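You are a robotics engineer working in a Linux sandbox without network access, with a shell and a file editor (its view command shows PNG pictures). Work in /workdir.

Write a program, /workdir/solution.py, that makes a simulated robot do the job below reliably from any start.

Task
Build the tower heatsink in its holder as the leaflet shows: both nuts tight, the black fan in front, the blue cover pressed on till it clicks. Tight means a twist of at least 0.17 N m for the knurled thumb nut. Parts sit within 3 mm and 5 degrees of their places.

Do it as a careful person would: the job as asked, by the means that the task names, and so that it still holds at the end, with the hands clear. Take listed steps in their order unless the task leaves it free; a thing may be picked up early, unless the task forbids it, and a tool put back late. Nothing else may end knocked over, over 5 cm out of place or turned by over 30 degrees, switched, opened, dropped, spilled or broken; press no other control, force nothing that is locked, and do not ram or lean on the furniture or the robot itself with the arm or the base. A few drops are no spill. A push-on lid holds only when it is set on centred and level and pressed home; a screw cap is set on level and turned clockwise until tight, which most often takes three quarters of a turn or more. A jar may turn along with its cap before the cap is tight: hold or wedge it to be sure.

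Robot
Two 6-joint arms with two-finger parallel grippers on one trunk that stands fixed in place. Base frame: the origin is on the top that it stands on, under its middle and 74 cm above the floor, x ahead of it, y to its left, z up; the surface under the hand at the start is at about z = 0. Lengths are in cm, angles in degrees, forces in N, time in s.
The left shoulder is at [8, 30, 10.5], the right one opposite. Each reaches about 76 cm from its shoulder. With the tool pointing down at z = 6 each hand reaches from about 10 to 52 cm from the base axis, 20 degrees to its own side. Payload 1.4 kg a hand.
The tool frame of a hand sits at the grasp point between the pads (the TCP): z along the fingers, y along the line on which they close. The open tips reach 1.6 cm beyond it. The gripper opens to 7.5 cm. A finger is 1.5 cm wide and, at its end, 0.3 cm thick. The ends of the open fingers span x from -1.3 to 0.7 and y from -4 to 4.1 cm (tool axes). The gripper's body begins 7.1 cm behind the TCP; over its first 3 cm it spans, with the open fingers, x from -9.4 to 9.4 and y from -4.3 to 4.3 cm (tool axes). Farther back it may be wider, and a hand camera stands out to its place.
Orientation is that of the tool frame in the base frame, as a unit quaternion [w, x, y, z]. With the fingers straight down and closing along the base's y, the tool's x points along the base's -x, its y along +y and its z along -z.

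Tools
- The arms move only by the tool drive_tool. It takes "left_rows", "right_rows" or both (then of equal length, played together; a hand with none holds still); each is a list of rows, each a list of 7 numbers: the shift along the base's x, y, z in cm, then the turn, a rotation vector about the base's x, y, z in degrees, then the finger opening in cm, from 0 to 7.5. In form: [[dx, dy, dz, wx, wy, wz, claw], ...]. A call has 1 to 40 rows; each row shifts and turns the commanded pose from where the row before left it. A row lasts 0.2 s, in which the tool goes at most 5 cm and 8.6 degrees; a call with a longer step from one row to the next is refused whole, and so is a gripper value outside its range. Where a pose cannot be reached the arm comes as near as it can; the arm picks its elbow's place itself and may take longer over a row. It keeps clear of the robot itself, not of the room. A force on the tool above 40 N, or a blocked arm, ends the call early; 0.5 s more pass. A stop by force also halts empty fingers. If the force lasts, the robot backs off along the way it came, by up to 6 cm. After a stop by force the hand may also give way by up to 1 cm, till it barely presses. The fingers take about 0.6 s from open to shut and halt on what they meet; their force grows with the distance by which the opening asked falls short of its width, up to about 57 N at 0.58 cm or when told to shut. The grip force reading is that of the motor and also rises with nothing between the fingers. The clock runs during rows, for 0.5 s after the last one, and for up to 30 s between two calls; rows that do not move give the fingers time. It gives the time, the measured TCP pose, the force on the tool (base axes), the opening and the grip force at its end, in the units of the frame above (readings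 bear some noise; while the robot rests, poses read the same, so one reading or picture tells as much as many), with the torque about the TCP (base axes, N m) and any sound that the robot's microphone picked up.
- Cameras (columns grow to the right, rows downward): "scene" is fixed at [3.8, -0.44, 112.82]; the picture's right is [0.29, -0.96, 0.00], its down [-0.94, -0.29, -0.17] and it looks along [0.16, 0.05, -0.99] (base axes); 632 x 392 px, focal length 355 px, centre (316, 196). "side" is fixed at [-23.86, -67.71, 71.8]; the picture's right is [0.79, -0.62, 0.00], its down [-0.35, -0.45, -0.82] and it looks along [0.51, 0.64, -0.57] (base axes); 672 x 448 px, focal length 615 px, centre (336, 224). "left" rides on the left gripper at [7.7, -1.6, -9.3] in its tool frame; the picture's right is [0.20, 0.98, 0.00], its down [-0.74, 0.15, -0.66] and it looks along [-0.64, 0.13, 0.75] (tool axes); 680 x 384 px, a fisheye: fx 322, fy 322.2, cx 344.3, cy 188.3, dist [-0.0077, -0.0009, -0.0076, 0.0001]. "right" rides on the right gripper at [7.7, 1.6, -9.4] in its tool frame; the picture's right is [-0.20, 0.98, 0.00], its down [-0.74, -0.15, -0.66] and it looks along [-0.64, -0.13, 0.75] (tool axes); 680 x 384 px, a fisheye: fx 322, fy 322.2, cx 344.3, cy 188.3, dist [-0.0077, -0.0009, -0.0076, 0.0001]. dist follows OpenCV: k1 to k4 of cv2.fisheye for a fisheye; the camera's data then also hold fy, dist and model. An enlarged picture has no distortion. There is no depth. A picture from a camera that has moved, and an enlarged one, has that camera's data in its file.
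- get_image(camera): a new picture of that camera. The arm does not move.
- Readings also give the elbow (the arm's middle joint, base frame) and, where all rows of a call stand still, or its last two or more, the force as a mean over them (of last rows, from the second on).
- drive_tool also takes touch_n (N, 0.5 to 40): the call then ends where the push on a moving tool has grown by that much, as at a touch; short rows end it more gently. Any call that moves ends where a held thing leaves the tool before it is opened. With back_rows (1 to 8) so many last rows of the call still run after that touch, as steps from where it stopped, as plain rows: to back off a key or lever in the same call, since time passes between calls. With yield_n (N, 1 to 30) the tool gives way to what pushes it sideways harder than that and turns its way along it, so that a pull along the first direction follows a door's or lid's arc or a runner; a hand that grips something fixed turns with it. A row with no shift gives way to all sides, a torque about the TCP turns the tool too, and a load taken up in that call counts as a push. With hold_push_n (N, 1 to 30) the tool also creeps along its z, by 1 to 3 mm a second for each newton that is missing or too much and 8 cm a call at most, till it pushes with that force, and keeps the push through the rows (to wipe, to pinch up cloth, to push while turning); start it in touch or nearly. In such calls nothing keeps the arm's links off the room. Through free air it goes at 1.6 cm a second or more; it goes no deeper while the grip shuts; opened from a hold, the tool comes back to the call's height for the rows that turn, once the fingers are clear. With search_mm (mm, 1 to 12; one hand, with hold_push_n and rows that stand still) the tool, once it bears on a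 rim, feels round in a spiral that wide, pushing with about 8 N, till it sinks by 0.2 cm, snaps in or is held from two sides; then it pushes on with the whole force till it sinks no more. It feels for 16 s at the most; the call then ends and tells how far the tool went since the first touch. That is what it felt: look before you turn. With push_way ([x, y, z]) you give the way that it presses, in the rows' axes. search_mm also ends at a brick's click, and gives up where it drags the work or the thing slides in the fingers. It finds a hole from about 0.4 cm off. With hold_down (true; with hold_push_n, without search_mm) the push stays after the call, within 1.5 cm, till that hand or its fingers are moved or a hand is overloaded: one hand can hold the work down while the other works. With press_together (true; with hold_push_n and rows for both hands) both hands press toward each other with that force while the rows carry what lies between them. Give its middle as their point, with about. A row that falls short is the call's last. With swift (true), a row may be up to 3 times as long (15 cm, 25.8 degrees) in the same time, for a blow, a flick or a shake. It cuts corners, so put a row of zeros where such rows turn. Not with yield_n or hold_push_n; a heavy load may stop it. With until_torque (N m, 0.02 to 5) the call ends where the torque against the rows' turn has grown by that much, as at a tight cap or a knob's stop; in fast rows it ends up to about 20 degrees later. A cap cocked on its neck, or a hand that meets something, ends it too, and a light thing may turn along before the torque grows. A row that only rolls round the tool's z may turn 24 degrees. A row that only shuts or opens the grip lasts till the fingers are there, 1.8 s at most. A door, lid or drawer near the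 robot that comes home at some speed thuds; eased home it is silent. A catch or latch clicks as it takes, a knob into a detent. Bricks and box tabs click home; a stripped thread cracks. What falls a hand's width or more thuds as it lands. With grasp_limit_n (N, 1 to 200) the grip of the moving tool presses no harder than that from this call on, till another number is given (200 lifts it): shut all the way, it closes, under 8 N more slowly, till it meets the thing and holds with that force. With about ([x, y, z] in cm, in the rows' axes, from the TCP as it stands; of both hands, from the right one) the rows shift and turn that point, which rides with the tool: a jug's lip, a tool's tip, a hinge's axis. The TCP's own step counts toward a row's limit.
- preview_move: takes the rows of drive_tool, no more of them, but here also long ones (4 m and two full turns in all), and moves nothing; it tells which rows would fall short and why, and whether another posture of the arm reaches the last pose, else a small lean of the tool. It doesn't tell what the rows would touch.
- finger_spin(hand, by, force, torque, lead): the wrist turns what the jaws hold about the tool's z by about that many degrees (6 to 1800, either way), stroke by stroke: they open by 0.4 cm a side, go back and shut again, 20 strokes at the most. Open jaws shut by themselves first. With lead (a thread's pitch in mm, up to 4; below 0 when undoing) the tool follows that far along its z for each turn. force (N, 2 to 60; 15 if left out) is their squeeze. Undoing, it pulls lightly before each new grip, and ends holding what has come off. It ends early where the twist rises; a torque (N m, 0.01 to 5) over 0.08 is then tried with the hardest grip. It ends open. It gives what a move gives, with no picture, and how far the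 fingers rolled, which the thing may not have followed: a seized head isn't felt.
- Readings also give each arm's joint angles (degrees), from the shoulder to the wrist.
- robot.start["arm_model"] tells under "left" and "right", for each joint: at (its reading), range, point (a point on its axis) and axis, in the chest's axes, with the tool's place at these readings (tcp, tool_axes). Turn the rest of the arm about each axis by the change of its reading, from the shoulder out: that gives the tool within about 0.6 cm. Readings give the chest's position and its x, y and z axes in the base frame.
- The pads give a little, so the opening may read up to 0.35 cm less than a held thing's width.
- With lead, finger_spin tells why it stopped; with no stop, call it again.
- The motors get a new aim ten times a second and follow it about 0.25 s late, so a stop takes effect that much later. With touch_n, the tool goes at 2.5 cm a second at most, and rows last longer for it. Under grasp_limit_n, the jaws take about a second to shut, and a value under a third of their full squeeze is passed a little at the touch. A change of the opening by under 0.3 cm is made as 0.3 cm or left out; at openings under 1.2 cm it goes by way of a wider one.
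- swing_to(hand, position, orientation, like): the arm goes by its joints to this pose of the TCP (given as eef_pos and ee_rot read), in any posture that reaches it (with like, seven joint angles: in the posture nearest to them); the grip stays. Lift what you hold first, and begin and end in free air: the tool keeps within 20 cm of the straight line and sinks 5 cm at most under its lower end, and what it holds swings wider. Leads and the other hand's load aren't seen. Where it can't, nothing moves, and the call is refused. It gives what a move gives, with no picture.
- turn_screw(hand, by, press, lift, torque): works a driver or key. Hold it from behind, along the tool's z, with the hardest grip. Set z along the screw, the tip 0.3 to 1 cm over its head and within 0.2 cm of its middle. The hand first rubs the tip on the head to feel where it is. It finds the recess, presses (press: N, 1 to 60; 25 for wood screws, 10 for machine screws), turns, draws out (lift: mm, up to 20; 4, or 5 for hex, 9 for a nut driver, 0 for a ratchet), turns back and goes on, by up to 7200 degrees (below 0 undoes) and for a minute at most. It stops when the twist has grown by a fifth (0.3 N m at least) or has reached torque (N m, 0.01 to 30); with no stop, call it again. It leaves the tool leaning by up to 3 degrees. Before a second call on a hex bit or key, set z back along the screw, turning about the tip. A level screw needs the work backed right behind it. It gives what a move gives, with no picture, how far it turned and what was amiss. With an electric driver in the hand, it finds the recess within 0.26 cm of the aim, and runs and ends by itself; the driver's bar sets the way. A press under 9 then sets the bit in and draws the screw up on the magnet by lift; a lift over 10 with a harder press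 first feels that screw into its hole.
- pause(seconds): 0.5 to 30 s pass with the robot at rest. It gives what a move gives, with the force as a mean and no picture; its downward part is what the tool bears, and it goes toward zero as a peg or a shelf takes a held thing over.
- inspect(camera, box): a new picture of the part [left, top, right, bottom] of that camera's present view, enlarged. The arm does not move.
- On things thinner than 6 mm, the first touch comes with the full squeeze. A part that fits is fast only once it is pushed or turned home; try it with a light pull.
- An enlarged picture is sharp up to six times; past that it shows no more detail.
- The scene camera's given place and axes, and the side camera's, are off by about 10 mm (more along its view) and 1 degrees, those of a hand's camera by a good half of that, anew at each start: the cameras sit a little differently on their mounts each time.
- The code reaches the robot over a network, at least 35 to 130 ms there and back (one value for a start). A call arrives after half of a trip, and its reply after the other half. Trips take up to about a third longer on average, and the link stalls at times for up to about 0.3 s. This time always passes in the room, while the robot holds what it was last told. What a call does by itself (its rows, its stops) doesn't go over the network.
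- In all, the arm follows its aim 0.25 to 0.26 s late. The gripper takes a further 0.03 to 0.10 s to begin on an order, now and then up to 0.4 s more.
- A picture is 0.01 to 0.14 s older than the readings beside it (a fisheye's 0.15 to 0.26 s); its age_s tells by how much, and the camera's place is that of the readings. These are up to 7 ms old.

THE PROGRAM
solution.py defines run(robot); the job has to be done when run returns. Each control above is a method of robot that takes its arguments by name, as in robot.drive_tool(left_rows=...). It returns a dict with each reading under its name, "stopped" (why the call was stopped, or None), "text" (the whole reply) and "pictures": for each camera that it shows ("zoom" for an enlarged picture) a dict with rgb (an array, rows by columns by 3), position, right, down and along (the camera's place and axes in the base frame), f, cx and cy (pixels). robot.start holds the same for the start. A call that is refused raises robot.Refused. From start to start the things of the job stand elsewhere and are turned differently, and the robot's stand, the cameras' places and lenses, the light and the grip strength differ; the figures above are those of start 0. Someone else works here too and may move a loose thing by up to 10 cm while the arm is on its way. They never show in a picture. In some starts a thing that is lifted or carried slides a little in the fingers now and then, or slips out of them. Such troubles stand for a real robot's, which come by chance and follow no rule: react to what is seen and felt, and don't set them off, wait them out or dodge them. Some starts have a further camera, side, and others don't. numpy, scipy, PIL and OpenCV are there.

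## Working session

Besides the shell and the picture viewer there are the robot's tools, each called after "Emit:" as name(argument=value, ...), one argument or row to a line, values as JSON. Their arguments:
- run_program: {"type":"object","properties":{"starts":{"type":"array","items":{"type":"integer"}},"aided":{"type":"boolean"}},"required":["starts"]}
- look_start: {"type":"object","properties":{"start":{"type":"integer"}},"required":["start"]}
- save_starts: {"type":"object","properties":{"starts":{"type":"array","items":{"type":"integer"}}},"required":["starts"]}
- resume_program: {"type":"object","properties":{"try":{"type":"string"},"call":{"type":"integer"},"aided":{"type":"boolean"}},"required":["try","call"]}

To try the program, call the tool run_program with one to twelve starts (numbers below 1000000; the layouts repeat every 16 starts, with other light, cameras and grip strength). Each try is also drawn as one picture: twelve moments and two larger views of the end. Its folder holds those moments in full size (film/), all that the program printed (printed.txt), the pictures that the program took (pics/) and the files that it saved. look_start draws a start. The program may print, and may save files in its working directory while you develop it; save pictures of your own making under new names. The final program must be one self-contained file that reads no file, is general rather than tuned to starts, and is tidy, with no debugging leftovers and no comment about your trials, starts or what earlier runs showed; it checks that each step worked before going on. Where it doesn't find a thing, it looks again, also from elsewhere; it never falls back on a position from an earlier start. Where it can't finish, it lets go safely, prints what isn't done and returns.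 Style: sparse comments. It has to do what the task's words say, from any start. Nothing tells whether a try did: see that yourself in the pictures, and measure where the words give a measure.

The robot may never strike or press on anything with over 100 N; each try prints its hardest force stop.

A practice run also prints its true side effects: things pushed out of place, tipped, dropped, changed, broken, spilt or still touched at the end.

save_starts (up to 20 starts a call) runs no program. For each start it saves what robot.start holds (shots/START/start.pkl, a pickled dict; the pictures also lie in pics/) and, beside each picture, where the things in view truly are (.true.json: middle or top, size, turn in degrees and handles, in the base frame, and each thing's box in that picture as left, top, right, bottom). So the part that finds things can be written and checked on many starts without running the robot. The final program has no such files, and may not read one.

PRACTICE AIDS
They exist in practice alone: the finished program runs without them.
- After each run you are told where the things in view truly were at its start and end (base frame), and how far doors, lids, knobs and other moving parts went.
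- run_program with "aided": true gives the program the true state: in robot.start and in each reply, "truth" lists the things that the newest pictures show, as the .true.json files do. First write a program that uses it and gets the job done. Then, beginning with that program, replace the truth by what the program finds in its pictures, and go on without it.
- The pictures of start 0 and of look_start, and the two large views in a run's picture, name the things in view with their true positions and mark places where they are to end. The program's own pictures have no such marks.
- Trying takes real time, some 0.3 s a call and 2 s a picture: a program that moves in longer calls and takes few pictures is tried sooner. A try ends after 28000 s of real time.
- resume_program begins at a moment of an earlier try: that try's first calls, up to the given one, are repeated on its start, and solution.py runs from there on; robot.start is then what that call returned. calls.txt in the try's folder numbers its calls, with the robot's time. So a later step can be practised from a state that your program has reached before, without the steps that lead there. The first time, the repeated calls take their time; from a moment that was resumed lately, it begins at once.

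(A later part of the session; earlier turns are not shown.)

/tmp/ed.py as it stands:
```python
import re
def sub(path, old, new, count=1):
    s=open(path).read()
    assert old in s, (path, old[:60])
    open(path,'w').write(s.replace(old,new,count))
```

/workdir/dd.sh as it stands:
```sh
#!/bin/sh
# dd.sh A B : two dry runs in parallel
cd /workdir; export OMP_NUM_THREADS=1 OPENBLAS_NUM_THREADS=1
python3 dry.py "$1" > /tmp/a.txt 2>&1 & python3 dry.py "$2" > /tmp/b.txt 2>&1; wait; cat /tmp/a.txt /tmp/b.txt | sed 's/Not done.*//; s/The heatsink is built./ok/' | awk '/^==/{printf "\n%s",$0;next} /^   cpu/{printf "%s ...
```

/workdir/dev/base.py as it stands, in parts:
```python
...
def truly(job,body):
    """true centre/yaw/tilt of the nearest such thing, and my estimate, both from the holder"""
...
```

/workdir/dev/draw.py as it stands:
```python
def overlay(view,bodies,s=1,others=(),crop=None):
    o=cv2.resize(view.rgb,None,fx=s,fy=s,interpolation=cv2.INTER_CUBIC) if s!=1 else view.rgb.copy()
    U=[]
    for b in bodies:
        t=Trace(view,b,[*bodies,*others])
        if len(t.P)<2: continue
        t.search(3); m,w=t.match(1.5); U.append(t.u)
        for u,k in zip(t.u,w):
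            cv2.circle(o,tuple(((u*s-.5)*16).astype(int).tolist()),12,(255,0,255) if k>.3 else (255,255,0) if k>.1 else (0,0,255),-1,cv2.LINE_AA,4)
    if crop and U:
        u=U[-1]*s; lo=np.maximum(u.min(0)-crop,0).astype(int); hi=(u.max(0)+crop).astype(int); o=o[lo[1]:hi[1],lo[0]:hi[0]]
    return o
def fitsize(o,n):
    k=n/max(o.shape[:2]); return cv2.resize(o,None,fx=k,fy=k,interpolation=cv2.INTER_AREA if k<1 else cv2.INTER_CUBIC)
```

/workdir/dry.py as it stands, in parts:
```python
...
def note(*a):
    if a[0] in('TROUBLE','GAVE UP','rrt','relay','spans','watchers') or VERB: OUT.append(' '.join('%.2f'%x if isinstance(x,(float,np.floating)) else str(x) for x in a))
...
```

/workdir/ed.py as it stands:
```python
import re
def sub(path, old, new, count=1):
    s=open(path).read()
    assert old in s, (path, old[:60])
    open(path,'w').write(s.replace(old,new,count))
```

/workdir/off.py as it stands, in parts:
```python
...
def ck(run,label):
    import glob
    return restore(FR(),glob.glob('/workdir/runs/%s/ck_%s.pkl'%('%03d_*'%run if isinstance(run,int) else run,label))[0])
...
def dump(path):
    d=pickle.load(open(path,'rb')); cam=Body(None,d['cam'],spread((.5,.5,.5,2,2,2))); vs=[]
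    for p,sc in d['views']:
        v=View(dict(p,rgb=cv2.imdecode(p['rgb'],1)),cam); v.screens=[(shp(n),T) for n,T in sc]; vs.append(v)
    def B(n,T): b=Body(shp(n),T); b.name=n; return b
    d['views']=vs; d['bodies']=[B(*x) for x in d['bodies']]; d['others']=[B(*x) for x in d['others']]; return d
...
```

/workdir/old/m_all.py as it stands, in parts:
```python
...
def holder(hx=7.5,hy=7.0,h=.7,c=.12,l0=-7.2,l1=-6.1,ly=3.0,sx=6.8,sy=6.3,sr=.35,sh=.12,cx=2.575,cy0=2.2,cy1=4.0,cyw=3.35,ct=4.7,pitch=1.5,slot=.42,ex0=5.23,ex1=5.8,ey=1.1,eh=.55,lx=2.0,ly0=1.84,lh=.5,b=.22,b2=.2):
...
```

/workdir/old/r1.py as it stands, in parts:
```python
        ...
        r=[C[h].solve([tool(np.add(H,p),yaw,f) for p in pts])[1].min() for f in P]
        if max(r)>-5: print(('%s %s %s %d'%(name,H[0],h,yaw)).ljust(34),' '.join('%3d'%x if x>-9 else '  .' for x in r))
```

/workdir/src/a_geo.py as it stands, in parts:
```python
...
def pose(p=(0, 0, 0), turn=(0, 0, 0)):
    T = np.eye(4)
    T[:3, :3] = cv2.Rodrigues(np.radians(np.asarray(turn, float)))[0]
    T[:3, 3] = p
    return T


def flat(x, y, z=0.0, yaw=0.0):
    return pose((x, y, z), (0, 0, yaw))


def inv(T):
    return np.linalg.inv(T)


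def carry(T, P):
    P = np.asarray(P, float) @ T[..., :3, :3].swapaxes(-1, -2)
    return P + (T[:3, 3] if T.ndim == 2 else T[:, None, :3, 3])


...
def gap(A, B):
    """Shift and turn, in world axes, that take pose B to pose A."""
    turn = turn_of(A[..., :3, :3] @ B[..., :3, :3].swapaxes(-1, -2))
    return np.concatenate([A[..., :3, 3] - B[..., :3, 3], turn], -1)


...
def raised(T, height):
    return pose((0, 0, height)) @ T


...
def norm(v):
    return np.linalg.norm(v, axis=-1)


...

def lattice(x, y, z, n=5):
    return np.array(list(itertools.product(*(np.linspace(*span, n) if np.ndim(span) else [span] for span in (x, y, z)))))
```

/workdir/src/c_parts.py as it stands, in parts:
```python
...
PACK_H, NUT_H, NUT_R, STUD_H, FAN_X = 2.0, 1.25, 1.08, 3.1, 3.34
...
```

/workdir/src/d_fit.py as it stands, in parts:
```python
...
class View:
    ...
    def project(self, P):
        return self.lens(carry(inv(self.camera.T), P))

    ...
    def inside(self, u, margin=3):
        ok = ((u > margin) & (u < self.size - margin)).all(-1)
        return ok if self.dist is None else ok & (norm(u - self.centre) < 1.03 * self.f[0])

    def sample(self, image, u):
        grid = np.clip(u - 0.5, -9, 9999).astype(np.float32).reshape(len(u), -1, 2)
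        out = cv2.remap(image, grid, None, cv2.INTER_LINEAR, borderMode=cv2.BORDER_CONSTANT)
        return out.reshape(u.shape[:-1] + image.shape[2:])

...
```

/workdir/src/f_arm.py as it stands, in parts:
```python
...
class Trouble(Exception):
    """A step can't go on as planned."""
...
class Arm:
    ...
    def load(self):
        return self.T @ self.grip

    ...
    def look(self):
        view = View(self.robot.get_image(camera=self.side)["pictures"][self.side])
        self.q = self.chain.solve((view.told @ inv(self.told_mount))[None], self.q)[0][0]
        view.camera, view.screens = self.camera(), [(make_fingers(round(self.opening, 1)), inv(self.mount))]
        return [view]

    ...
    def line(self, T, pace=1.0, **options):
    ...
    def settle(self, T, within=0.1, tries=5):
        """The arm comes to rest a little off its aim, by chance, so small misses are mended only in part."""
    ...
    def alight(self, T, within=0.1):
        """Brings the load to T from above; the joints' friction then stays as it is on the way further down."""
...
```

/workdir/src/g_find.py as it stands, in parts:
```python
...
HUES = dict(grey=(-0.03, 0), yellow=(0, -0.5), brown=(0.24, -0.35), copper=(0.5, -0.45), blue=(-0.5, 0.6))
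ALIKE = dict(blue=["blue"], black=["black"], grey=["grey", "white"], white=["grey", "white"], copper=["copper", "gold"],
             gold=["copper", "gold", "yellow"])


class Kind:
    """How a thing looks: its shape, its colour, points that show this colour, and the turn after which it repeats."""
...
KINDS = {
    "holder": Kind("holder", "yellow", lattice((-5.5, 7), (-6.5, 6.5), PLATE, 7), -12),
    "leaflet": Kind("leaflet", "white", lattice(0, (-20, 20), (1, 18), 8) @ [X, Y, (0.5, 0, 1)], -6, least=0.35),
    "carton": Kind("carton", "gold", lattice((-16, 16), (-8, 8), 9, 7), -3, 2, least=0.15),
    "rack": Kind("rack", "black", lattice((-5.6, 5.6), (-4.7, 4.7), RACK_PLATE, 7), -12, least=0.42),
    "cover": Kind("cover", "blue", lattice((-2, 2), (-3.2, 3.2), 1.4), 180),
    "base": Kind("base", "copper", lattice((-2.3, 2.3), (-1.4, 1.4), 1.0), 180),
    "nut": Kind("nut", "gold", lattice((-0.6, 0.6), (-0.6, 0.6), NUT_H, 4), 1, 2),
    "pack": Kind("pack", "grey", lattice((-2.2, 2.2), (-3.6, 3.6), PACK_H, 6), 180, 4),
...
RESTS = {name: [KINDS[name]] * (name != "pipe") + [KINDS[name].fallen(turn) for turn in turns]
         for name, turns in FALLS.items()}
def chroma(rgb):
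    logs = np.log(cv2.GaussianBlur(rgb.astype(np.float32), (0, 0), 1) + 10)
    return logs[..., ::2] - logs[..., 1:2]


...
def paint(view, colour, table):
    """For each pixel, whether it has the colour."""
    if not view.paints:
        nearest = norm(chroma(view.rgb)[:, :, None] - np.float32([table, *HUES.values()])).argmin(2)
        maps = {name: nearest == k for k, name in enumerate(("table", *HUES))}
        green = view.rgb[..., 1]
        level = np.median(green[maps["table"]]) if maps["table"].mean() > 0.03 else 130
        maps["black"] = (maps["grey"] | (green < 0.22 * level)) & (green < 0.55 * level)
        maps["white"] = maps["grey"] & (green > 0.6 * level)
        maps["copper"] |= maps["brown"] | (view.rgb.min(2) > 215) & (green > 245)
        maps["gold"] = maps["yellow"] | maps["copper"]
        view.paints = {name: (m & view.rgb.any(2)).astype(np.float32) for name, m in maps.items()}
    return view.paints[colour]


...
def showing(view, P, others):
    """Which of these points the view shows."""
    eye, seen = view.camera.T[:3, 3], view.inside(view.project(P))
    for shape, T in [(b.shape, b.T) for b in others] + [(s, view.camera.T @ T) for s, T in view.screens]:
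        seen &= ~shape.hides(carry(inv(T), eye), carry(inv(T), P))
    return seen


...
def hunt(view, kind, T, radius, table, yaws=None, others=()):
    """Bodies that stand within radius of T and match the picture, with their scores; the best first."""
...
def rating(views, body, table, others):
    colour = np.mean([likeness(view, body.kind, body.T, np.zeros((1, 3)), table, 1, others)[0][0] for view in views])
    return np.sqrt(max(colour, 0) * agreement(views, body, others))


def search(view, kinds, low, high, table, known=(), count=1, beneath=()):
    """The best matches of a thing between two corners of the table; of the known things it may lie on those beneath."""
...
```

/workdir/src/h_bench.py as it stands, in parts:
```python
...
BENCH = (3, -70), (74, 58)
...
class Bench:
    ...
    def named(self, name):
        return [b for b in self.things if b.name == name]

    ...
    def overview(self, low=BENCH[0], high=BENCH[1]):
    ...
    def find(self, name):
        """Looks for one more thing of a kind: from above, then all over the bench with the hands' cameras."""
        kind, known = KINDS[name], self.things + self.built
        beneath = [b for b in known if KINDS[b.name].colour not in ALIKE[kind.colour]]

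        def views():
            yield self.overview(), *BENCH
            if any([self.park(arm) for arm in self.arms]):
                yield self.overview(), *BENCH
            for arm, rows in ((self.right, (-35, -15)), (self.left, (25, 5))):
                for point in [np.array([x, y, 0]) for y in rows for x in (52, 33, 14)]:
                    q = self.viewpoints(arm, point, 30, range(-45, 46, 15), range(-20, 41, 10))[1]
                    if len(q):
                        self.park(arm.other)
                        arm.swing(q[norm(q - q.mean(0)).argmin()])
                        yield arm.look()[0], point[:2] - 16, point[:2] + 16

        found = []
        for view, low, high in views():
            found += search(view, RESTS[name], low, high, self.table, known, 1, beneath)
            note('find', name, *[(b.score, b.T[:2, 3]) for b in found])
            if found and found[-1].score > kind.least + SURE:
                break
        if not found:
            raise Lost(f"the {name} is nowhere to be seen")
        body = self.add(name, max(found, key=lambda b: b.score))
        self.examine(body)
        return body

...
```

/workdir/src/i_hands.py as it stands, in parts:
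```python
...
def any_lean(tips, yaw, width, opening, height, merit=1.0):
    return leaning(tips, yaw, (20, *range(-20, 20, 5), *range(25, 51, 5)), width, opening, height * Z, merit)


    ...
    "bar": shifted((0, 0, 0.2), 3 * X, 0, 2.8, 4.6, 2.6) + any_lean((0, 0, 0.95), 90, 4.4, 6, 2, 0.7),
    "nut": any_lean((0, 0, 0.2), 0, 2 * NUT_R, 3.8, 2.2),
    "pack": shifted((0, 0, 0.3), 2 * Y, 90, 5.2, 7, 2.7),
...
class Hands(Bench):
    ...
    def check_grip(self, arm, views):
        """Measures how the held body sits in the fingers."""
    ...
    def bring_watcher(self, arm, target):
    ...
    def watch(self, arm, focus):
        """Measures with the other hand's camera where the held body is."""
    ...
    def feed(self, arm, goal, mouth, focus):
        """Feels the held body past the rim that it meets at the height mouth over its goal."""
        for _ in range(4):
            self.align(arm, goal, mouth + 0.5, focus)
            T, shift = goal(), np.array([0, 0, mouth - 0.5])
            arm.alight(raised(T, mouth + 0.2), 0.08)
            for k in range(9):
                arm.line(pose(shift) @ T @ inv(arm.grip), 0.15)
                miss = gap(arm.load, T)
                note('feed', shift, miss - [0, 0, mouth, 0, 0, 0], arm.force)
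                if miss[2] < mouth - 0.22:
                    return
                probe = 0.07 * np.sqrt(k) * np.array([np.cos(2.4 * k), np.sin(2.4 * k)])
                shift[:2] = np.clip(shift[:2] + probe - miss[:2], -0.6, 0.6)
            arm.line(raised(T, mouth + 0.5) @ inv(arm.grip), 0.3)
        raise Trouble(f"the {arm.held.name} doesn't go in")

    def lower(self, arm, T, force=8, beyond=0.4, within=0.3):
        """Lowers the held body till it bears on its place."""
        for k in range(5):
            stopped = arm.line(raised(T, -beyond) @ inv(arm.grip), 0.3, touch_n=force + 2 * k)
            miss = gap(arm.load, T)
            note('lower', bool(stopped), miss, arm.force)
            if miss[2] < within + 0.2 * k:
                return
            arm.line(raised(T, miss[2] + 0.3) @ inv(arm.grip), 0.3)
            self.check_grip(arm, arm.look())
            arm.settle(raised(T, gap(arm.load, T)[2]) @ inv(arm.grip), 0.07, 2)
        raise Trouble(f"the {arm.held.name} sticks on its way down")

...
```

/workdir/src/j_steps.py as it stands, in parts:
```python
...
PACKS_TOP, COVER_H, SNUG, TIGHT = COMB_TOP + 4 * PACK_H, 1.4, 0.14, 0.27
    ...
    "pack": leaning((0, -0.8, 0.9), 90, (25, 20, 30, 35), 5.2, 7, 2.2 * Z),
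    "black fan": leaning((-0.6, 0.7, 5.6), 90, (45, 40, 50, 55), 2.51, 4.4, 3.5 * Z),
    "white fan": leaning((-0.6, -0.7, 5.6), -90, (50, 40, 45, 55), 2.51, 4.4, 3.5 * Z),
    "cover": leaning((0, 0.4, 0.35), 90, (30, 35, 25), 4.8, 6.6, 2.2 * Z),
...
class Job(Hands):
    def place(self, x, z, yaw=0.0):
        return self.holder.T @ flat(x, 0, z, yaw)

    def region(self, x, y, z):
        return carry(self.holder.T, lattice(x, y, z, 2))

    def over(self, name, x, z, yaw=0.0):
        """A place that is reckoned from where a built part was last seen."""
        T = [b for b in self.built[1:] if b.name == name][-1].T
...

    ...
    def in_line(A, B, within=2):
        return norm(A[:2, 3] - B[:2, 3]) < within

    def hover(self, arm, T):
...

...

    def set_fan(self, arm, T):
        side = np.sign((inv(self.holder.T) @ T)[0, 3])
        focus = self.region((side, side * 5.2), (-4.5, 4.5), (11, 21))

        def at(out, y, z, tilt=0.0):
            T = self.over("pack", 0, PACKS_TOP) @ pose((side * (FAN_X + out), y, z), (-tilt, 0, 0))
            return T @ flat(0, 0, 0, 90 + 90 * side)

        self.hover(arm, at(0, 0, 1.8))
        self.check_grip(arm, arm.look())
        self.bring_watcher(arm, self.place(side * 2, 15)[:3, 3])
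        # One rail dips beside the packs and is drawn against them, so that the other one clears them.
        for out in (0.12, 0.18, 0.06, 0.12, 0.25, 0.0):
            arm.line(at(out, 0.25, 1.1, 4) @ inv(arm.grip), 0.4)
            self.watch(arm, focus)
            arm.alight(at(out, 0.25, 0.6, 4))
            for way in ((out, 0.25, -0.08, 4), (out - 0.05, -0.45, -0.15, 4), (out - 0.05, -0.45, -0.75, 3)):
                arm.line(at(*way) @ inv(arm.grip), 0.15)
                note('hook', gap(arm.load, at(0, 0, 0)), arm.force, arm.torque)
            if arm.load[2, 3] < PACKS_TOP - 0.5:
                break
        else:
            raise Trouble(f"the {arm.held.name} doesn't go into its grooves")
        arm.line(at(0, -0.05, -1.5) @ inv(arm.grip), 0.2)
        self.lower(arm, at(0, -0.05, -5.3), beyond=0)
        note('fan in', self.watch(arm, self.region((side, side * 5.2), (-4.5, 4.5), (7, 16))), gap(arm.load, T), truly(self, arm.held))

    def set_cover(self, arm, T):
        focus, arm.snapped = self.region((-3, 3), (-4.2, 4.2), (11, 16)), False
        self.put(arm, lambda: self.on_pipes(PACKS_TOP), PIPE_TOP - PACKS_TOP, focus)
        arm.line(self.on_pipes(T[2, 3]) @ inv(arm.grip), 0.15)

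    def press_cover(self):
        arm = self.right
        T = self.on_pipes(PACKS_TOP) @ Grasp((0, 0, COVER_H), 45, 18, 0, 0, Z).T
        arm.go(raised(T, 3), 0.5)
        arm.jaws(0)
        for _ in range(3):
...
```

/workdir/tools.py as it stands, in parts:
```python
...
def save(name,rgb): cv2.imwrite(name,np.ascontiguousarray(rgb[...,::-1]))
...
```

```bash
cd /workdir; cp -r src old/src_041; cat > /tmp/e.py <<'EOF'
exec(open('/workdir/ed.py').read())
p='src/j_steps.py'
s=open(p).read()
a=s.index('    def set_fan(self, arm, T):'); b=s.index('    def set_cover')
s=s[:a]+'''    def set_fan(self, arm, T):
        side = np.sign((inv(self.holder.T) @ T)[0, 3])
        focus = self.region((side, side * 5.2), (-4.5, 4.5), (11, 21))

        def at(out, y, z, tilt=0.0):
            T = self.over("pack", 0, PACKS_TOP) @ pose((side * (FAN_X + out), y, z), (-tilt, 0, 0))
            return T @ flat(0, 0, 0, 90 + 90 * side)

        def move(*where, pace=0.15):
            arm.line(at(*where) @ inv(arm.grip), pace)
            note('hook', gap(arm.load, at(0, 0, 0)), arm.force, arm.torque)
            return gap(arm.load, at(0, 0, 0))

        def hook():
            """One rail dips beside the packs and slides along them into its groove; then the other one follows."""
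            move(0.25, 0.25, 1.1, 4, pace=0.4)
            self.watch(arm, focus)
            arm.alight(at(0.25, 0.25, 0.6, 4))
            move(0.25, 0.25, -0.08, 4)
            for out in np.arange(0.1, -0.55, -0.1):
                if move(out, -0.48, -0.15, 4)[1] < -0.24:
                    break
            return move(0.7 * out, -0.42, -0.7, 3)[2] < -0.48

        aside = np.zeros(3)
        if not (self.in_line(arm.load, T, 0.7) and arm.load[2, 3] < PACKS_TOP - 1):
            self.hover(arm, at(0, 0, 1.8))
            self.check_grip(arm, arm.look())
            self.bring_watcher(arm, self.place(side * 2, 15)[:3, 3])
            if not any(hook() for _ in range(4)):
                raise Trouble(f"the {arm.held.name} doesn't go into its grooves")
            aside = 0.6 * gap(arm.load, at(0, 0, 0))[:3] * [1, 1, 0]
            arm.line(pose(aside) @ at(0, 0, -1.5) @ inv(arm.grip), 0.2)
        self.lower(arm, pose(aside) @ at(0, 0, -6.35), beyond=0, within=0.17)
        note('fan in', self.watch(arm, self.region((side, side * 5.2), (-4.5, 4.5), (7, 16))), gap(arm.load, T), truly(self, arm.held))

'''+s[b:]
s=s.replace('(-0.6, 0.7, 5.6)','(-0.6, 0.7, 6.5)').replace('(-0.6, -0.7, 5.6)','(-0.6, -0.7, 6.5)')
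open(p,'w').write(s)
p='src/i_hands.py'
sub(p,'''        for k in range(5):
            stopped = arm.line(raised(T, -beyond) @ inv(arm.grip), 0.3, touch_n=force + 2 * k)
            miss = gap(arm.load, T)
            note('lower', bool(stopped), miss, arm.force)
            if miss[2] < within + 0.2 * k:
                return
            arm.line(raised(T, miss[2] + 0.3) @ inv(arm.grip), 0.3)
            self.check_grip(arm, arm.look())
            arm.settle(raised(T, gap(arm.load, T)[2]) @ inv(arm.grip), 0.07, 2)
''','''        aim = T
        for k in range(9):
            stopped = arm.line(raised(aim, -beyond) @ inv(arm.grip), 0.3, touch_n=force + k)
            miss = gap(arm.load, T)
            note('lower', bool(stopped), miss, arm.force)
            if miss[2] < within + 0.2 * max(k - 4, 0):
                return
            aim = pose((*spiral(k) * 0.11, 0)) @ T
            arm.line(raised(aim, miss[2] + 0.3) @ inv(arm.grip), 0.3)
            self.check_grip(arm, arm.look())
            arm.settle(raised(aim, gap(arm.load, T)[2]) @ inv(arm.grip), 0.07, 2)
''')
sub(p,'''                probe = 0.07 * np.sqrt(k) * np.array([np.cos(2.4 * k), np.sin(2.4 * k)])
                shift[:2] = np.clip(shift[:2] + probe - miss[:2], -0.6, 0.6)
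''','''                shift[:2] = np.clip(shift[:2] + 0.07 * spiral(k) - miss[:2], -0.6, 0.6)
''')
sub('src/a_geo.py','''def lattice(''','''def spiral(k):
    return np.sqrt(k) * np.array([np.cos(2.4 * k), np.sin(2.4 * k)])


def lattice(''')
EOF
python3 /tmp/e.py; ./build.sh dev/t.py; ls dev; cat dev/t.py; grep -h "CHECKPOINT" runs/041_start11/log.txt | tail -12; ./dd.sh "[0,11]" "[2,12]"
```

```text
base.py
draw.py
park.py
t.py
t2.py
514 CHECKPOINT step09 t=1096 real=1314 cpu=85 rss=312
541 CHECKPOINT held10 t=1146 real=1370 cpu=91 rss=312
553 CHECKPOINT step10 t=1165 real=1402 cpu=95 rss=312
563 CHECKPOINT held11 t=1186 real=1420 cpu=97 rss=312
577 CHECKPOINT step11 t=1212 real=1456 cpu=101 rss=312
588 CHECKPOINT held12 t=1232 real=1475 cpu=105 rss=312
703 CHECKPOINT step12 t=1417 real=1916 cpu=141 rss=312
715 CHECKPOINT held13 t=1442 real=1932 cpu=145 rss=312
824 CHECKPOINT step13 t=1629 real=2272 cpu=184 rss=312
853 CHECKPOINT held14 t=1690 real=2316 cpu=192 rss=316
866 CHECKPOINT step14 t=1710 real=2346 cpu=196 rss=316
880 CHECKPOINT step15 t=1735 real=2419 cpu=196 rss=316

== 0 ok   cpu 50 rows 3294 relays ['bar', 'pack', 'white', 'cover'] spans [64, 56]
     rrt ['12 2.20', '10 2.20', '3 2.20', '6 2.20', '3 2.20', '3 2.20', '11 2.20', '1 2.20', '5 2.20', '1 2.20']
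     TIGHT white fan f2/line/lower 0.15 [('pack', 0.15, -208)]
     TIGHT black fan f2/line/lower 0.15 [('pack', 0.15, -374)]
== 11 ok   cpu 47 rows 3349 relays ['bar', 'pack', 'white', 'black', 'cover'] spans [52, 56]
     rrt ['3 2.20', '5 2.20', '1 2.20', '1 2.20', '1 2.20']
     TIGHT white fan f2/line/lower 0.15 [('pack', 0.15, -208)]
     TIGHT black fan f2/line/lower 0.15 [('pack', 0.15, -374)]
== 2 ok   cpu 46 rows 3473 relays ['bar', 'pack', 'pack', 'white', 'cover'] spans [68, 68]
     rrt ['11 2.20', '3 2.20', '5 2.20', '1 2.20', '3 2.20', '1 2.20', '5 2.20', '1 2.20', '3 2.20']
     TIGHT white fan f2/line/lower 0.15 [('pack', 0.15, -208)]
     TIGHT black fan f2/line/lower 0.15 [('pack', 0.15, -374)]
== 12 ok   cpu 43 rows 3101 relays ['bar', 'white', 'black', 'cover'] spans [50, 56]
     rrt ['3 2.20', '6 2.20', '3 2.20', '1 2.20', '1 2.20', '1 2.20', '1 2.20', '1 2.20', '1 2.20']
     TIGHT white fan f2/line/lower 0.15 [('pack', 0.15, -208)]
     TIGHT black fan f2/line/lower 0.15 [('pack', 0.15, -374)]
```

```bash
cd /workdir; ls runs/041_start8/pics | wc -l; ls runs/041_start8/pics | sed -n 1,400p | grep -E "scene|zoom" | grep png | tr '\n' ' ' | cut -c1-900; echo; sed -n 236,258p runs/041_start8/calls.txt | cut -c1-150; cat vt.py | head -40
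```

```text
418
000_scene.png 007_scene.png 008_zoom.png 009_zoom.png 010_zoom.png 011_zoom.png 012_zoom.png 013_zoom.png 069_zoom.png 073_zoom.png 078_zoom.png 090_zoom.png 116_zoom.png 143_zoom.png 165_zoom.png 179_zoom.png 200_zoom.png 211_zoom.png 246_zoom.png 254_zoom.png 262_zoom.png 277_scene.png 278_zoom.png 279_zoom.png 280_zoom.png 281_zoom.png 282_zoom.png 283_zoom.png 285_scene.png 286_zoom.png 287_zoom.png 288_zoom.png 289_zoom.png 290_zoom.png 291_zoom.png 330_zoom.png 454_zoom.png 470_zoom.png 581_zoom.png 597_zoom.png 608_zoom.png 625_zoom.png 633_zoom.png 650_zoom.png 660_zoom.png 678_zoom.png 686_zoom.png 720_zoom.png 738_zoom.png 742_zoom.png 744_zoom.png 747_zoom.png 759_zoom.png 781_zoom.png 785_zoom.png 787_zoom.png 790_zoom.png 801_zoom.png 816_zoom.png 820_zoom.png 856_zoom.png 869_zoom.png 877_zoom.png 887_zoom.png 897_zoom.png 911_zoom.png 933_zoom.png 

236 394.1 s drive_tool
237 396.1 s drive_tool
238 397.2 s drive_tool
239 398.8 s drive_tool
240 400.1 s drive_tool
241 401.7 s drive_tool
242 401.8 s get_image
243 401.8 s inspect
244 401.8 s inspect
245 401.9 s inspect
246 401.9 s inspect
247 402.0 s inspect
248 402.0 s inspect
249 416.3 s drive_tool
250 416.3 s get_image
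251 416.4 s inspect
252 416.4 s inspect
253 416.4 s inspect
254 416.5 s inspect
255 416.5 s inspect
256 416.6 s inspect
257 425.6 s drive_tool
258 425.7 s get_image
import glob,sys,time
from tools import *
for f in sorted(glob.glob('/workdir/src/[a-y]_*.py')): exec(compile(open(f).read(),f,'exec'))
np.set_printoptions(precision=2,suppress=True,linewidth=200)
exec(open('/workdir/dev/draw.py').read())
class Fake:
    def __init__(s,st): s.start=load(st)
```

```bash
cd /workdir; cat > d9.py <<'EOF'
exec(open('/workdir/off.py').read())
import json
from PIL import Image
R='runs/041_start8/pics/'
def pic(n):
    f=glob.glob(R+'%03d_*.png'%n)[0]; d=json.load(open(f[:-3]+'json')); d['rgb']=np.array(Image.open(f).convert('RGB')); return d
j=ck('041_start8','step05')
print({k:v for k,v in pic(286).items() if k!='rgb'})
EOF
python3 d9.py; grep -n "def " tools.py
```

```text
{'position': [0.7, 19.88, 103.97], 'right': [-0.6301, -0.7765, 0.0], 'down': [-0.7277, 0.5906, -0.3487], 'along': [0.2708, -0.2197, -0.9372], 'f': 943.2, 'cx': 2.2, 'cy': 354.0, 'age_s': 0.087}
2:def load(i): return pickle.load(open(f'/workdir/shots/{i}/start.pkl','rb'))
3:def truth(i,c='scene'): return json.load(open(f'/workdir/shots/{i}/pics/000_{c}.true.json'))['things']
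4:def save(name,rgb): cv2.imwrite(name,np.ascontiguousarray(rgb[...,::-1]))
5:def grid(ims,n):
10:def im(run,n): return cv2.imread(f'/workdir/runs/{run}/{n}.png')[...,::-1]
11:def show(run,names,n=2,out='v/g0.png',s=1):
```

```bash
cd /workdir; cat >> off.py <<'EOF'
def replay_overview(j,run,n):
    import json
    from PIL import Image
    def pic(n):
        f=glob.glob('/workdir/runs/%s/pics/%03d_*.png'%(run,n))[0]; d=json.load(open(f[:-3]+'json')); d['rgb']=np.array(Image.open(f).convert('RGB')); return d
    it=iter(range(n,n+9))
    class Rb:
        def get_image(s,**k): return dict(pictures=dict(scene=pic(next(it))))
        def inspect(s,**k): return dict(pictures=dict(zoom=pic(next(it))))
    j.robot=Rb(); return j.overview()
EOF
cat > d9.py <<'EOF'
exec(open('/workdir/off.py').read())
j=ck('041_start8','step05'); v=replay_overview(j,'041_start8',285)
nut=min(j.named('nut'),key=lambda b:norm(b.T[:2,3]-(41,0))); j.things.remove(nut)
known=j.things+j.built; beneath=[b for b in known if KINDS[b.name].colour not in ALIKE['gold']]
print(search(v,RESTS['nut'],*BENCH,j.table,known,1,beneath))
for b in hunt(v,KINDS['nut'],flat(41.7,-1),2,j.table,others=known): print(b.score,b.T[:3,3],showing(v,carry(b.T,b.kind.patch),known).mean())
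o=overlay(v,known,1); p=paint(v,'gold',j.table)
save('v/a.png',np.hstack([o[100:600,300:900],np.repeat(p[100:600,300:900,None],3,2).astype(np.uint8)*255]))
EOF
python3 d9.py
```

```text
[]
0.9018185501740789 [41.87 -0.93 -0.  ] 1.0
```

View /workdir/v/a.png

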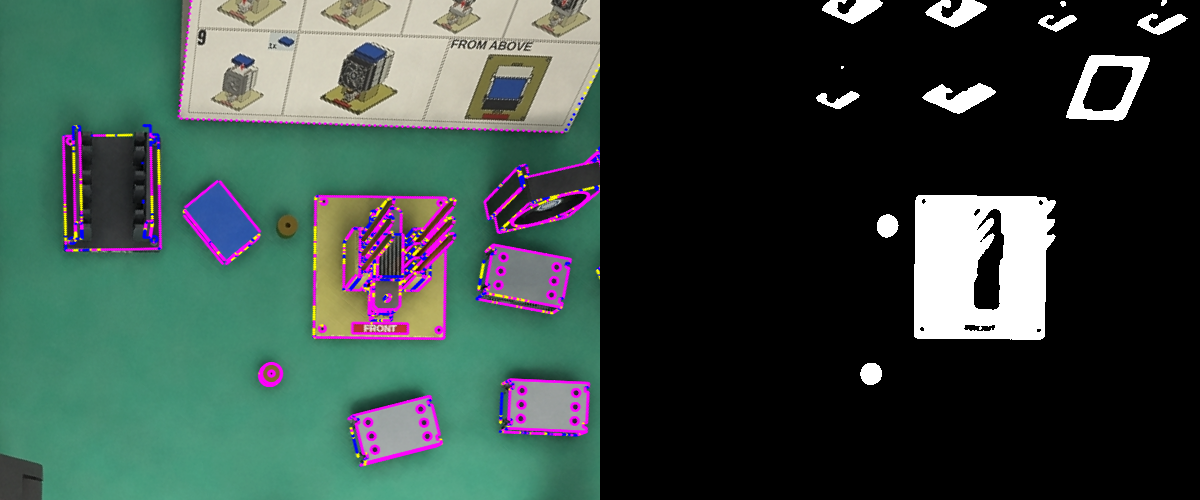

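```bash
cd /workdir; grep -l "left the tool" runs/*/moves.txt | while read f; do echo "== $f"; grep -v "^#" $f | grep -B3 "left the tool" | cut -c1-175 | sed 's/  */ /g'; done
```

```text
== runs/021_start3/moves.txt
225 drive t410 r n19 d[-0. 0. -0.01 -0. 0. 0. ] c0.00 {'until_torque': 0.3} -> p[32.66 -9.48 5.77] F[-0.57 -0.69 0.16] M[-0.01 -0.04 0. ] o0.00 g41 
226 drive t415 r n19 d[-0. 0. -0.01 -0. 0. 0. ] c0.00 {'until_torque': 0.3} -> p[32.63 -9.43 5.77] F[-0.49 -1.41 -0.13] M[-0.02 -0.01 0.03] o0.00 g41 
227 drive t421 r n19 d[-0. 0. -0.01 -0. 0. 0. ] c0.00 {'until_torque': 0.3} -> p[32.68 -9.47 5.81] F[-0.51 -1.33 0.71] M[ 0.01 0. -0.01] o0.00 g41 
228 drive t424 r n19 d[-0. 0. -0.01 -0. 0. 0. ] c0.00 {'until_torque': 0.3} -> p[32.33 -9.68 5.79] F[-2.5 -0.2 1.6] M[-0.01 0.06 0.02] o0.00 g41 stopped in row
--
246 drive t452 r n12 d[-0.37 -0.45 0.05 -1.05 0.18 47.32] c0.00 -> p[ 32.28 -10.06 5.7 ] F[ 0.23 1.05 -0.09] M[-0.03 -0.04 -0.02] o0.35 g53 
247 drive t453 r n3 d[ 0.01 0.04 0. 0.07 -0.02 -2.95] c0.00 -> p[32.2 -9.92 5.69] F[ 0.2 -0.37 0.17] M[0.05 0.04 0.01] o0.35 g53 
248 drive t454 r n3 d[ 0.01 0.04 0. 0.07 -0.02 -2.95] c0.00 -> p[32.22 -9.88 5.69] F[-0.44 -1.67 -0.05] M[0. 0.06 0.01] o0.35 g53 
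249 drive t456 r n3 d[ 0.01 0.04 0. 0.07 -0.02 -2.95] c0.00 -> p[32.07 -9.9 5.71] F[-3.17 -0.03 2.4 ] M[ 0.02 0.01 -0.03] o0.00 g41 stopped in row 3 (right hand): th
--
269 drive t483 r n3 d[ 0.02 0.03 -0. 0.07 -0.01 -2.95] c0.00 -> p[32.36 -9.75 5.68] F[-0.95 -1.49 0.2 ] M[ 0. -0.01 0.03] o0.34 g53 
270 drive t484 r n3 d[ 0.02 0.03 -0. 0.07 -0.01 -2.95] c0.00 -> p[32.39 -9.74 5.68] F[-0.84 -1.63 0.36] M[-0.02 0. -0.01] o0.34 g53 
271 drive t485 r n3 d[ 0.02 0.03 -0. 0.07 -0.01 -2.96] c0.00 -> p[32.34 -9.74 5.69] F[-0.41 -1.65 0.19] M[-0.03 -0.03 -0.05] o0.34 g53 
272 drive t486 r n3 d[ 0.03 0.03 -0. 0.07 -0.01 -2.96] c0.00 -> p[32.48 -9.83 5.88] F[-1.5 -0.91 1.72] M[ 0. -0.01 0. ] o0.00 g41 stopped in row 3 (right hand): th
--
300 drive t532 l n3 d[-0.12 0.01 -0.01 -0.05 0.18 -0.18] c3.80 -> p[41.71 8.66 3.66] F[ 1.31 -0.34 0.44] M[0.01 0.01 0.03] o3.79 g0 
301 drive t534 l n7 d[-0.01 -0. -2.2 0. 0. -0. ] c3.80 {'touch_n': 12} -> p[41.72 8.69 1.53] F[-0.03 0.12 0.49] M[0.01 0.05 0. ] o3.79 g0 
302 drive t535 l n2 d[0. 0. 0. 0. 0. 0.] c0.00 -> p[41.78 8.77 1.53] F[ 0.07 -0.45 1.91] M[-0.02 0.04 0.02] o2.03 g53 
303 drive t538 l n9 d[ 0.03 0.01 5. -0. -0. 0. ] c0.00 -> p[41.78 8.67 6.12] F[ 0.32 -0.09 -0.95] M[-0.02 0. 0.02] o0.00 g41 stopped in row 9 (left hand): the
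== runs/024_start3/moves.txt
386 drive t993 r n3 d[-0.09 0.03 -0.03 -0. 0.01 0.17] c7.00 -> p[ 18.97 -15.62 4.9 ] F[1.01 0.21 0.58] M[0. 0.01 0.03] o7.02 g0 
387 drive t995 r n7 d[ 0. 0.02 -2.21 -0. 0. -0. ] c7.00 {'touch_n': 12} -> p[ 18.91 -15.61 2.69] F[ 0.42 -0.44 1.28] M[ 0.01 -0.01 -0.03] o7.02 g0 
388 drive t997 r n2 d[0. 0. 0. 0. 0. 0.] c0.00 -> p[ 18.94 -15.67 2.68] F[-0.17 -0.43 0.24] M[-0.01 0.04 0. ] o5.10 g53 
389 drive t999 r n9 d[-0. -0.05 5.01 0. -0. 0. ] c0.00 -> p[ 18.89 -15.59 6.31] F[ 0.1 -0.3 -0.9] M[0.03 0. 0.01] o0.00 g23 stopped in row 6 (right hand): the h
== runs/030_start3/moves.txt
508 drive t1230 r n3 d[-0.08 0.09 -0.01 0.01 0.01 0.25] c4.40 -> p[14.54 -3.24 10.49] F[-0.82 -0.72 -0.66] M[-0.02 -0.05 0. ] o4.45 g0 
509 drive t1233 r n10 d[-0.01 0.03 -3.5 0. -0. -0. ] c4.40 {'touch_n': 12} -> p[14.5 -3.37 6.99] F[0.27 0.16 0.29] M[-0.06 0.02 0. ] o4.45 g0 
510 drive t1234 r n2 d[0. 0. 0. 0. 0. 0.] c0.00 -> p[14.53 -3.33 6.93] F[1.61 1. 1.16] M[-0.02 0.03 -0.02] o2.43 g53 
511 drive t1236 r n9 d[ 0.01 -0.05 5.01 -0. 0. 0. ] c0.00 -> p[14.54 -3.32 11.89] F[ 0.27 0.28 -0.81] M[ 0.01 -0.04 0.02] o0.00 g37 stopped in row 9 (right hand): t
== runs/034_start3/moves.txt
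627 drive t1444 l n9 d[ 0.02 0.01 5. -0. -0. 0. ] c0.00 -> p[45.53 2.48 6.25] F[ 0.29 0.42 -0.86] M[ 0. 0. -0.05] o4.74 g53 
629 drive t1482 l n40 d[ -15.02 2.5 9.09 31.91 -39.32 -190.15] c0.00 -> p[30.5 4.78 15.43] F[ 0.3 -1.5 -0.7] M[-0.02 0.01 0.02] o4.74 g53 
630 drive t1485 l n11 d[ -8.18 -4.5 -11.22 18.53 7.81 -27.97] c0.00 -> p[22.33 0.41 4.51] F[0.1 0.08 0.26] M[-0.02 -0.01 0. ] o4.74 g53 
631 drive t1487 l n14 d[-0.03 -0.01 -3.5 0. -0. -0. ] c0.00 {'touch_n': 8} -> p[22.44 1.2 3.43] F[-0.6 -0.2 0.9] M[0.05 0.03 0. ] o0.00 g36 stopped in row 7 (left 
== runs/037_start2/moves.txt
147 drive t274 l n4 d[-1. -0.22 -0.51 -0.52 3.11 -0.65] c0.00 -> p[33.72 -4.61 12.13] F[8.93 4.88 9.19] M[-0.05 -0.61 -0.25] o6.50 g51 
150 drive t276 l n3 d[0.03 0.01 0.02 0.21 2.63 0.65] c0.00 -> p[33.75 -4.63 12.05] F[7.78 6.97 8.54] M[-0.02 -0.66 -0.27] o6.50 g51 
151 drive t277 l n3 d[-0.85 -0.18 -0.33 -0.5 2.46 -0.26] c0.00 -> p[33.54 -4.62 11.69] F[ 9.75 6.35 10.78] M[-0.06 -0.64 -0.23] o6.50 g51 
152 drive t279 l n3 d[-0.66 -0.19 -0.01 -0.3 1.58 -0.42] c0.00 -> p[28.35 -6.23 9.58] F[0.59 1.62 0.54] M[0.01 0. 0.01] o0.00 g36 stopped in row 3 (left hand): the held 
== runs/037_start4/moves.txt
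135 drive t221 l n4 d[-0.28 0.01 -0.05 -0.26 -4.95 0.64] c0.00 -> p[ 35.48 -11.67 11.65] F[ 1.23 -2.23 0.37] M[ 0. -0.03 0. ] o6.23 g42 
136 drive t222 l n3 d[ 0.04 0.16 0.12 0.6 -0.5 -0.15] c0.00 -> p[ 35.47 -11.48 11.77] F[ 0.19 0.52 -0.62] M[-0.02 -0.02 -0.01] o6.23 g42 
137 drive t224 l n3 d[ 0.03 0.02 0.02 0.04 -0.11 -0.09] c0.00 -> p[ 35.47 -11.49 11.78] F[ 0.01 1.68 -0.96] M[-0.03 0. 0.03] o6.23 g42 
138 drive t226 l n15 d[-0.02 -0.09 -3.66 0. 0.01 0. ] c0.00 {'touch_n': 12} -> p[ 35.74 -11.38 10.03] F[-0.7 -0.1 2.2] M[-0.01 0.03 -0.01] o0.65 g49 stopped in row 8 
== runs/040_start3/moves.txt
637 drive t1324 r n10 d[-0. 0.04 -3.5 0. -0. -0. ] c4.40 {'touch_n': 12} -> p[17.4 0.45 7.18] F[ 0.28 -0.03 0.54] M[-0.01 0.05 0. ] o4.45 g0 
638 drive t1326 r n2 d[0. 0. 0. 0. 0. 0.] c0.00 -> p[17.42 0.45 7.14] F[0.63 0.46 1.87] M[ 0.01 -0.07 0. ] o2.45 g52 
639 drive t1328 r n7 d[ 0. -0.04 3.5 -0. 0. 0. ] c0.00 -> p[17.47 0.38 10.42] F[ 0.33 0.09 -1.48] M[ 0.02 -0.02 -0.02] o2.43 g53 
641 drive t1331 r n27 d[ 23.7 -10.9 10.99 15.55 9.94 -59.95] c0.00 -> p[17.97 1.07 18.78] F[-1.8 -1.2 -3. ] M[0.03 0.03 0.01] o0.00 g36 stopped in row 5 (right hand): 
== runs/040_start4/moves.txt
595 drive t1225 r n8 d[-0. 0. -2.7 -0. 0. 0. ] c7.00 {'touch_n': 12} -> p[ 43.34 -42.9 1.92] F[ 0.18 -0.17 0.53] M[ 0.02 -0.02 0. ] o7.00 g0 
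596 drive t1226 r n2 d[0. 0. 0. 0. 0. 0.] c0.00 -> p[ 43.36 -42.9 1.88] F[-1.73 0.58 0.76] M[ 0.04 -0.05 0.02] o5.17 g50 
597 drive t1228 r n7 d[ 0. -0.01 3.5 0. -0. 0. ] c0.00 -> p[ 43.29 -42.9 5.05] F[-0.04 -0.31 -1.44] M[ 0.02 -0.03 -0.02] o5.17 g50 
599 drive t1235 r n33 d[-22.53 41.21 -0.74 -9.81 -4.7 59.53] c0.00 -> p[19.25 -5.16 12.82] F[ 0. -1.5 -0.2] M[-0.03 0.02 -0.01] o0.00 g34 stopped in row 28 (right han
--
638 drive t1293 r n3 d[ 0.07 0.01 0.18 -0.11 -0.23 0.07] c7.00 -> p[ 59.37 -41.45 2.44] F[-1.17 0. -0.12] M[ 0.04 0.02 -0.01] o7.00 g0 
639 drive t1295 r n2 d[0. 0. 0. 0. 0. 0.] c0.00 -> p[ 59.31 -41.41 2.49] F[-0.05 -0.13 1.19] M[-0.01 0.02 0. ] o5.11 g50 
640 drive t1297 r n7 d[-0.01 -0. 3.5 0. 0. -0. ] c0.00 -> p[ 59.31 -41.4 6.11] F[-3.03 0.82 -1.25] M[ 0. -0.01 -0.01] o5.11 g50 
642 drive t1302 r n40 d[-22.2 29.3 11.49 15.99 5.35 109.82] c0.00 -> p[ 29.8 -35.07 18.41] F[ 1.7 -0.4 0.5] M[-0.03 -0.03 -0.02] o0.00 g28 stopped in row 15 (right 
== runs/040_start7/moves.txt
429 drive t994 r n8 d[-0.01 0.02 -2.71 -0. 0. 0. ] c7.00 {'touch_n': 12} -> p[ 22.03 -23.14 1.86] F[ 0.24 -0.52 0.4 ] M[-0.01 0.03 0.04] o7.03 g0 
430 drive t995 r n2 d[0. 0. 0. 0. 0. 0.] c0.00 -> p[ 22.02 -23.13 1.84] F[-0.38 -0.23 0.37] M[-0.04 -0.03 0.01] o5.12 g57 
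431 drive t997 r n7 d[ 0.01 -0.03 3.51 0. -0.01 -0. ] c0.00 -> p[ 22.07 -23.17 5.25] F[ 0.15 0.34 -1.19] M[-0.03 -0.02 0.01] o5.12 g57 
433 drive t1000 r n18 d[-1.13 24.11 -0.84 -4.48 -6.62 69.09] c0.00 -> p[ 24.14 -15.68 11.49] F[-1.3 -0.1 -0.2] M[ 0.03 -0.03 -0.04] o0.00 g29 stopped in row 6 (right hand): 
== runs/041_start8/moves.txt
236 drive t394 r n3 d[-0.01 0.07 0.03 0.2 0.07 -0.06] c3.40 -> p[40.19 0.74 4.64] F[0.55 1.23 0.09] M[-0.02 -0.03 0.04] o3.39 g0 
237 drive t396 r n7 d[-0. 0.04 -2.2 -0. 0. 0. ] c3.40 {'touch_n': 12} -> p[40.19 0.86 2.59] F[-0.11 -0.03 0.53] M[-0.05 -0.01 0.02] o3.39 g0 
238 drive t397 r n2 d[0. 0. 0. 0. 0. 0.] c0.00 -> p[40.15 0.89 2.52] F[-0.68 -1.75 1.24] M[ 0.04 0.02 -0.01] o2.06 g58 
239 drive t399 r n7 d[ 0. -0.06 3.5 0. -0. -0. ] c0.00 -> p[40.19 0.81 5.64] F[ 0.34 0.08 -1.33] M[ 0.01 -0.02 0.01] o0.00 g44 stopped in row 7 (right hand): th
```

```bash
cd /workdir; cat > d9.py <<'EOF'
exec(open('/workdir/off.py').read())
import json
def classes(view,P,table):
    n=norm(chroma(view.rgb)[:, :, None] - np.float32([table, *HUES.values()])).argmin(2)
    u=view.project(P).astype(int); ok=view.inside(u); u=u[ok]
    return np.bincount(n[u[:,1],u[:,0]],minlength=6)/max(len(u),1), np.median(view.rgb[u[:,1],u[:,0]],0)
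for r in sorted(glob.glob('runs/04[01]*')):
    r=r[5:]; j=ck(r,'step00'); v=replay_overview(j,r,int(sorted(glob.glob('runs/%s/pics/*_scene.png'%r))[1].split('/')[-1][:3]))
    n=[classes(v,carry(b.T,KINDS['nut'].patch),j.table) for b in j.named('nut')]; h=classes(v,carry(j.holder.T,KINDS['holder'].patch),j.table)
    s='%s nut y %s b %s %s holder y %.1f b %.1f %s | hand nut y'%(r,[round(float(x[0][2]),1) for x in n],[round(float(x[0][3]+x[0][4]),1) for x in n],n[0][1],h[0][2],h[0][3]+h[0][4],h[1])
    for f in sorted(glob.glob('runs/%s/dbg/*_study.pkl'%r)):
        d=pickle.load(open(f,'rb'))
        if d['bodies'][0][0]=='nut':
            d=dump(f); c=classes(d['views'][0],carry(d['bodies'][0].T,KINDS['nut'].patch),j.table); s+=' %.1f'%c[0][2]
    print(s)
EOF
python3 d9.py 2>&1 | cut -c1-200
```

```text
040_start0 nut y [1.0, 1.0] b [0.0, 0.0] [121.5 110.5  51. ] holder y 1.0 b 0.0 [149. 156.  99.] | hand nut y
040_start1 nut y [1.0, 1.0] b [0.0, 0.0] [146.  122.5  53. ] holder y 1.0 b 0.0 [183. 174. 100.] | hand nut y 1.0 1.0 1.0 1.0
040_start3 nut y [1.0, 1.0] b [0.0, 0.0] [105.5  93.   40.5] holder y 1.0 b 0.0 [142. 135.  78.] | hand nut y 1.0 1.0 1.0 1.0
040_start4 nut y [1.0, 1.0] b [0.0, 0.0] [104.   93.5  43. ] holder y 1.0 b 0.0 [143. 143.  87.] | hand nut y 1.0 1.0 1.0 1.0
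040_start5 nut y [1.0, 1.0] b [0.0, 0.0] [165.5 139.5  61. ] holder y 1.0 b 0.0 [135. 134.  82.] | hand nut y 1.0 1.0 1.0 1.0
040_start7 nut y [1.0, 1.0] b [0.0, 0.0] [114.5  93.5  37. ] holder y 1.0 b 0.0 [161. 149.  82.] | hand nut y 1.0 1.0 1.0 1.0
041_start10 nut y [1.0, 1.0] b [0.0, 0.0] [100.5  87.5  37.5] holder y 1.0 b 0.0 [148. 150.  89.] | hand nut y 1.0 1.0 1.0 1.0
041_start11 nut y [1.0, 1.0] b [0.0, 0.0] [111.  94.  42.] holder y 1.0 b 0.0 [149. 145.  87.] | hand nut y 1.0 1.0 1.0 1.0
041_start12 nut y [1.0, 1.0] b [0.0, 0.0] [117.5 107.5  51. ] holder y 1.0 b 0.0 [174. 174. 107.] | hand nut y 1.0 1.0 1.0 1.0
041_start13 nut y [1.0, 1.0] b [0.0, 0.0] [181.5 149.   63. ] holder y 1.0 b 0.0 [206. 194. 112.] | hand nut y 1.0 1.0 1.0 1.0
041_start8 nut y [1.0, 1.0] b [0.0, 0.0] [124.5 104.   45. ] holder y 1.0 b 0.0 [161. 153.  86.] | hand nut y 1.0 1.0 1.0 1.0 1.0 1.0
041_start9 nut y [1.0, 1.0] b [0.0, 0.0] [128.  112.5  48. ] holder y 1.0 b 0.0 [153. 151.  86.] | hand nut y 1.0 1.0 1.0 1.0
```

```bash
cd /workdir; cat > /tmp/e.py <<'EOF'
exec(open('/workdir/ed.py').read())
p='src/g_find.py'
sub(p,'''ALIKE = dict(blue=["blue"], black=["black"], grey=["grey", "white"], white=["grey", "white"], copper=["copper", "gold"],
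             gold=["copper", "gold", "yellow"])
''','''ALIKE = ({"blue"}, {"black"}, {"grey", "white"}, {"copper", "brass"})
''')
sub(p,'Kind("nut", "gold"','Kind("nut", "brass"')
sub(p,'''        nearest = norm(chroma(view.rgb)[:, :, None] - np.float32([table, *HUES.values()])).argmin(2)
''','''        hue = chroma(view.rgb)
        nearest = norm(hue[:, :, None] - np.float32([table, *HUES.values()])).argmin(2)
''')
sub(p,'''        view.paints = {name: (m & view.rgb.any(2)).astype(np.float32) for name, m in maps.items()}
''','''        maps["brass"] = maps["copper"] + maps["yellow"] * np.clip(-0.8 - 2.5 * hue[..., 1], 0.3, 1)
        view.paints = {name: np.minimum(m, view.rgb.any(2)).astype(np.float32) for name, m in maps.items()}
''')
sub(p,'"""For each pixel, whether it has the colour."""','"""For each pixel, how far it has the colour."""')
p='src/h_bench.py'
sub(p,'''        beneath = [b for b in known if KINDS[b.name].colour not in ALIKE[kind.colour]]
''','''        beneath = [b for b in known if b.name not in ("leaflet", "carton")
                   and not any({KINDS[b.name].colour, kind.colour} <= colours for colours in ALIKE)]
''')
sub('src/i_hands.py','"nut": any_lean((0, 0, 0.2)','"nut": any_lean((0, 0, 0.35)')
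EOF
python3 /tmp/e.py; cat > d9.py <<'EOF'
exec(open('/workdir/off.py').read())
for r in sorted(glob.glob('runs/04[01]*')):
    r=r[5:]; j=ck(r,'step00'); v=replay_overview(j,r,int(sorted(glob.glob('runs/%s/pics/*_scene.png'%r))[1].split('/')[-1][:3]))
    known=[b for b in j.things+j.built if b.name!='nut']; t=time.time()
    s='%s %s %s'%(r,[round(float(b.score),2) for b in search(v,[KINDS['nut']],*BENCH,j.table,known,2)],[round(float(b.score),2) for b in search(v,RESTS['nut'],*BENCH,j.table,known,3,[j.holder])])+' %.1fs hand'%(time.time()-t)
    for f in sorted(glob.glob('runs/%s/dbg/*_study.pkl'%r)):
        d=pickle.load(open(f,'rb'))
        if d['bodies'][0][0]=='nut':
            d=dump(f); b=d['bodies'][0]; b.kind=KINDS['nut']; w=d['views'][0]; s+=' %.2f'%rating([w],b,j.table,d['others'])
            P=carry(j.holder.T,KINDS['holder'].patch); P=P[showing(w,P,j.built)]
            if len(P)>5: s+='(%.1f)'%np.median(w.sample(paint(w,'brass',j.table),w.project(P)[None]))
    print(s)
EOF
python3 d9.py 2>&1 | cut -c1-200
```

```text
040_start0 [0.78, 0.78] [0.78, 0.78, 0.6] 10.4s hand
040_start1 [0.84, 0.81] [0.84, 0.81, 0.57] 11.0s hand 0.86(0.5) 0.84 0.86 0.81
040_start3 [0.8, 0.8] [0.8, 0.8, 0.51] 10.7s hand 0.82(0.5) 0.80 0.82(0.3) 0.80
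040_start4 [0.8, 0.78] [0.8, 0.78, 0.54] 8.2s hand 0.78(0.3) 0.74(0.3) 0.85(0.3) 0.86(0.3)
040_start5 [0.85, 0.84] [0.85, 0.84, 0.54] 11.6s hand 0.77 0.76 0.85 0.75
040_start7 [0.9, 0.86] [0.9, 0.86, 0.54] 12.5s hand 0.89 0.83 0.86(0.3) 0.85
041_start10 [0.85, 0.81] [0.85, 0.81, 0.57] 12.0s hand 0.86(0.3) 0.87(0.3) 0.91(0.4) 0.85(0.4)
041_start11 [0.83, 0.79] [0.83, 0.79, 0.57] 9.2s hand 0.83(0.4) 0.81 0.86(0.4) 0.85
041_start12 [0.79, 0.79] [0.79, 0.79, 0.59] 13.5s hand 0.86(0.5) 0.85 0.86(0.4) 0.80
041_start13 [0.88, 0.86] [0.88, 0.86, 0.6] 12.8s hand 0.87 0.86 0.92(0.5) 0.91(0.4)
041_start8 [0.88, 0.88] [0.88, 0.88, 0.51] 11.1s hand 0.83(0.3) 0.81(0.3) 0.82(0.3) 0.79(0.3) 0.90(0.3) 0.87(0.4)
041_start9 [0.84, 0.83] [0.84, 0.83, 0.56] 11.5s hand 0.83(0.4) 0.81(0.4) 0.87(0.4) 0.82(0.5)
```

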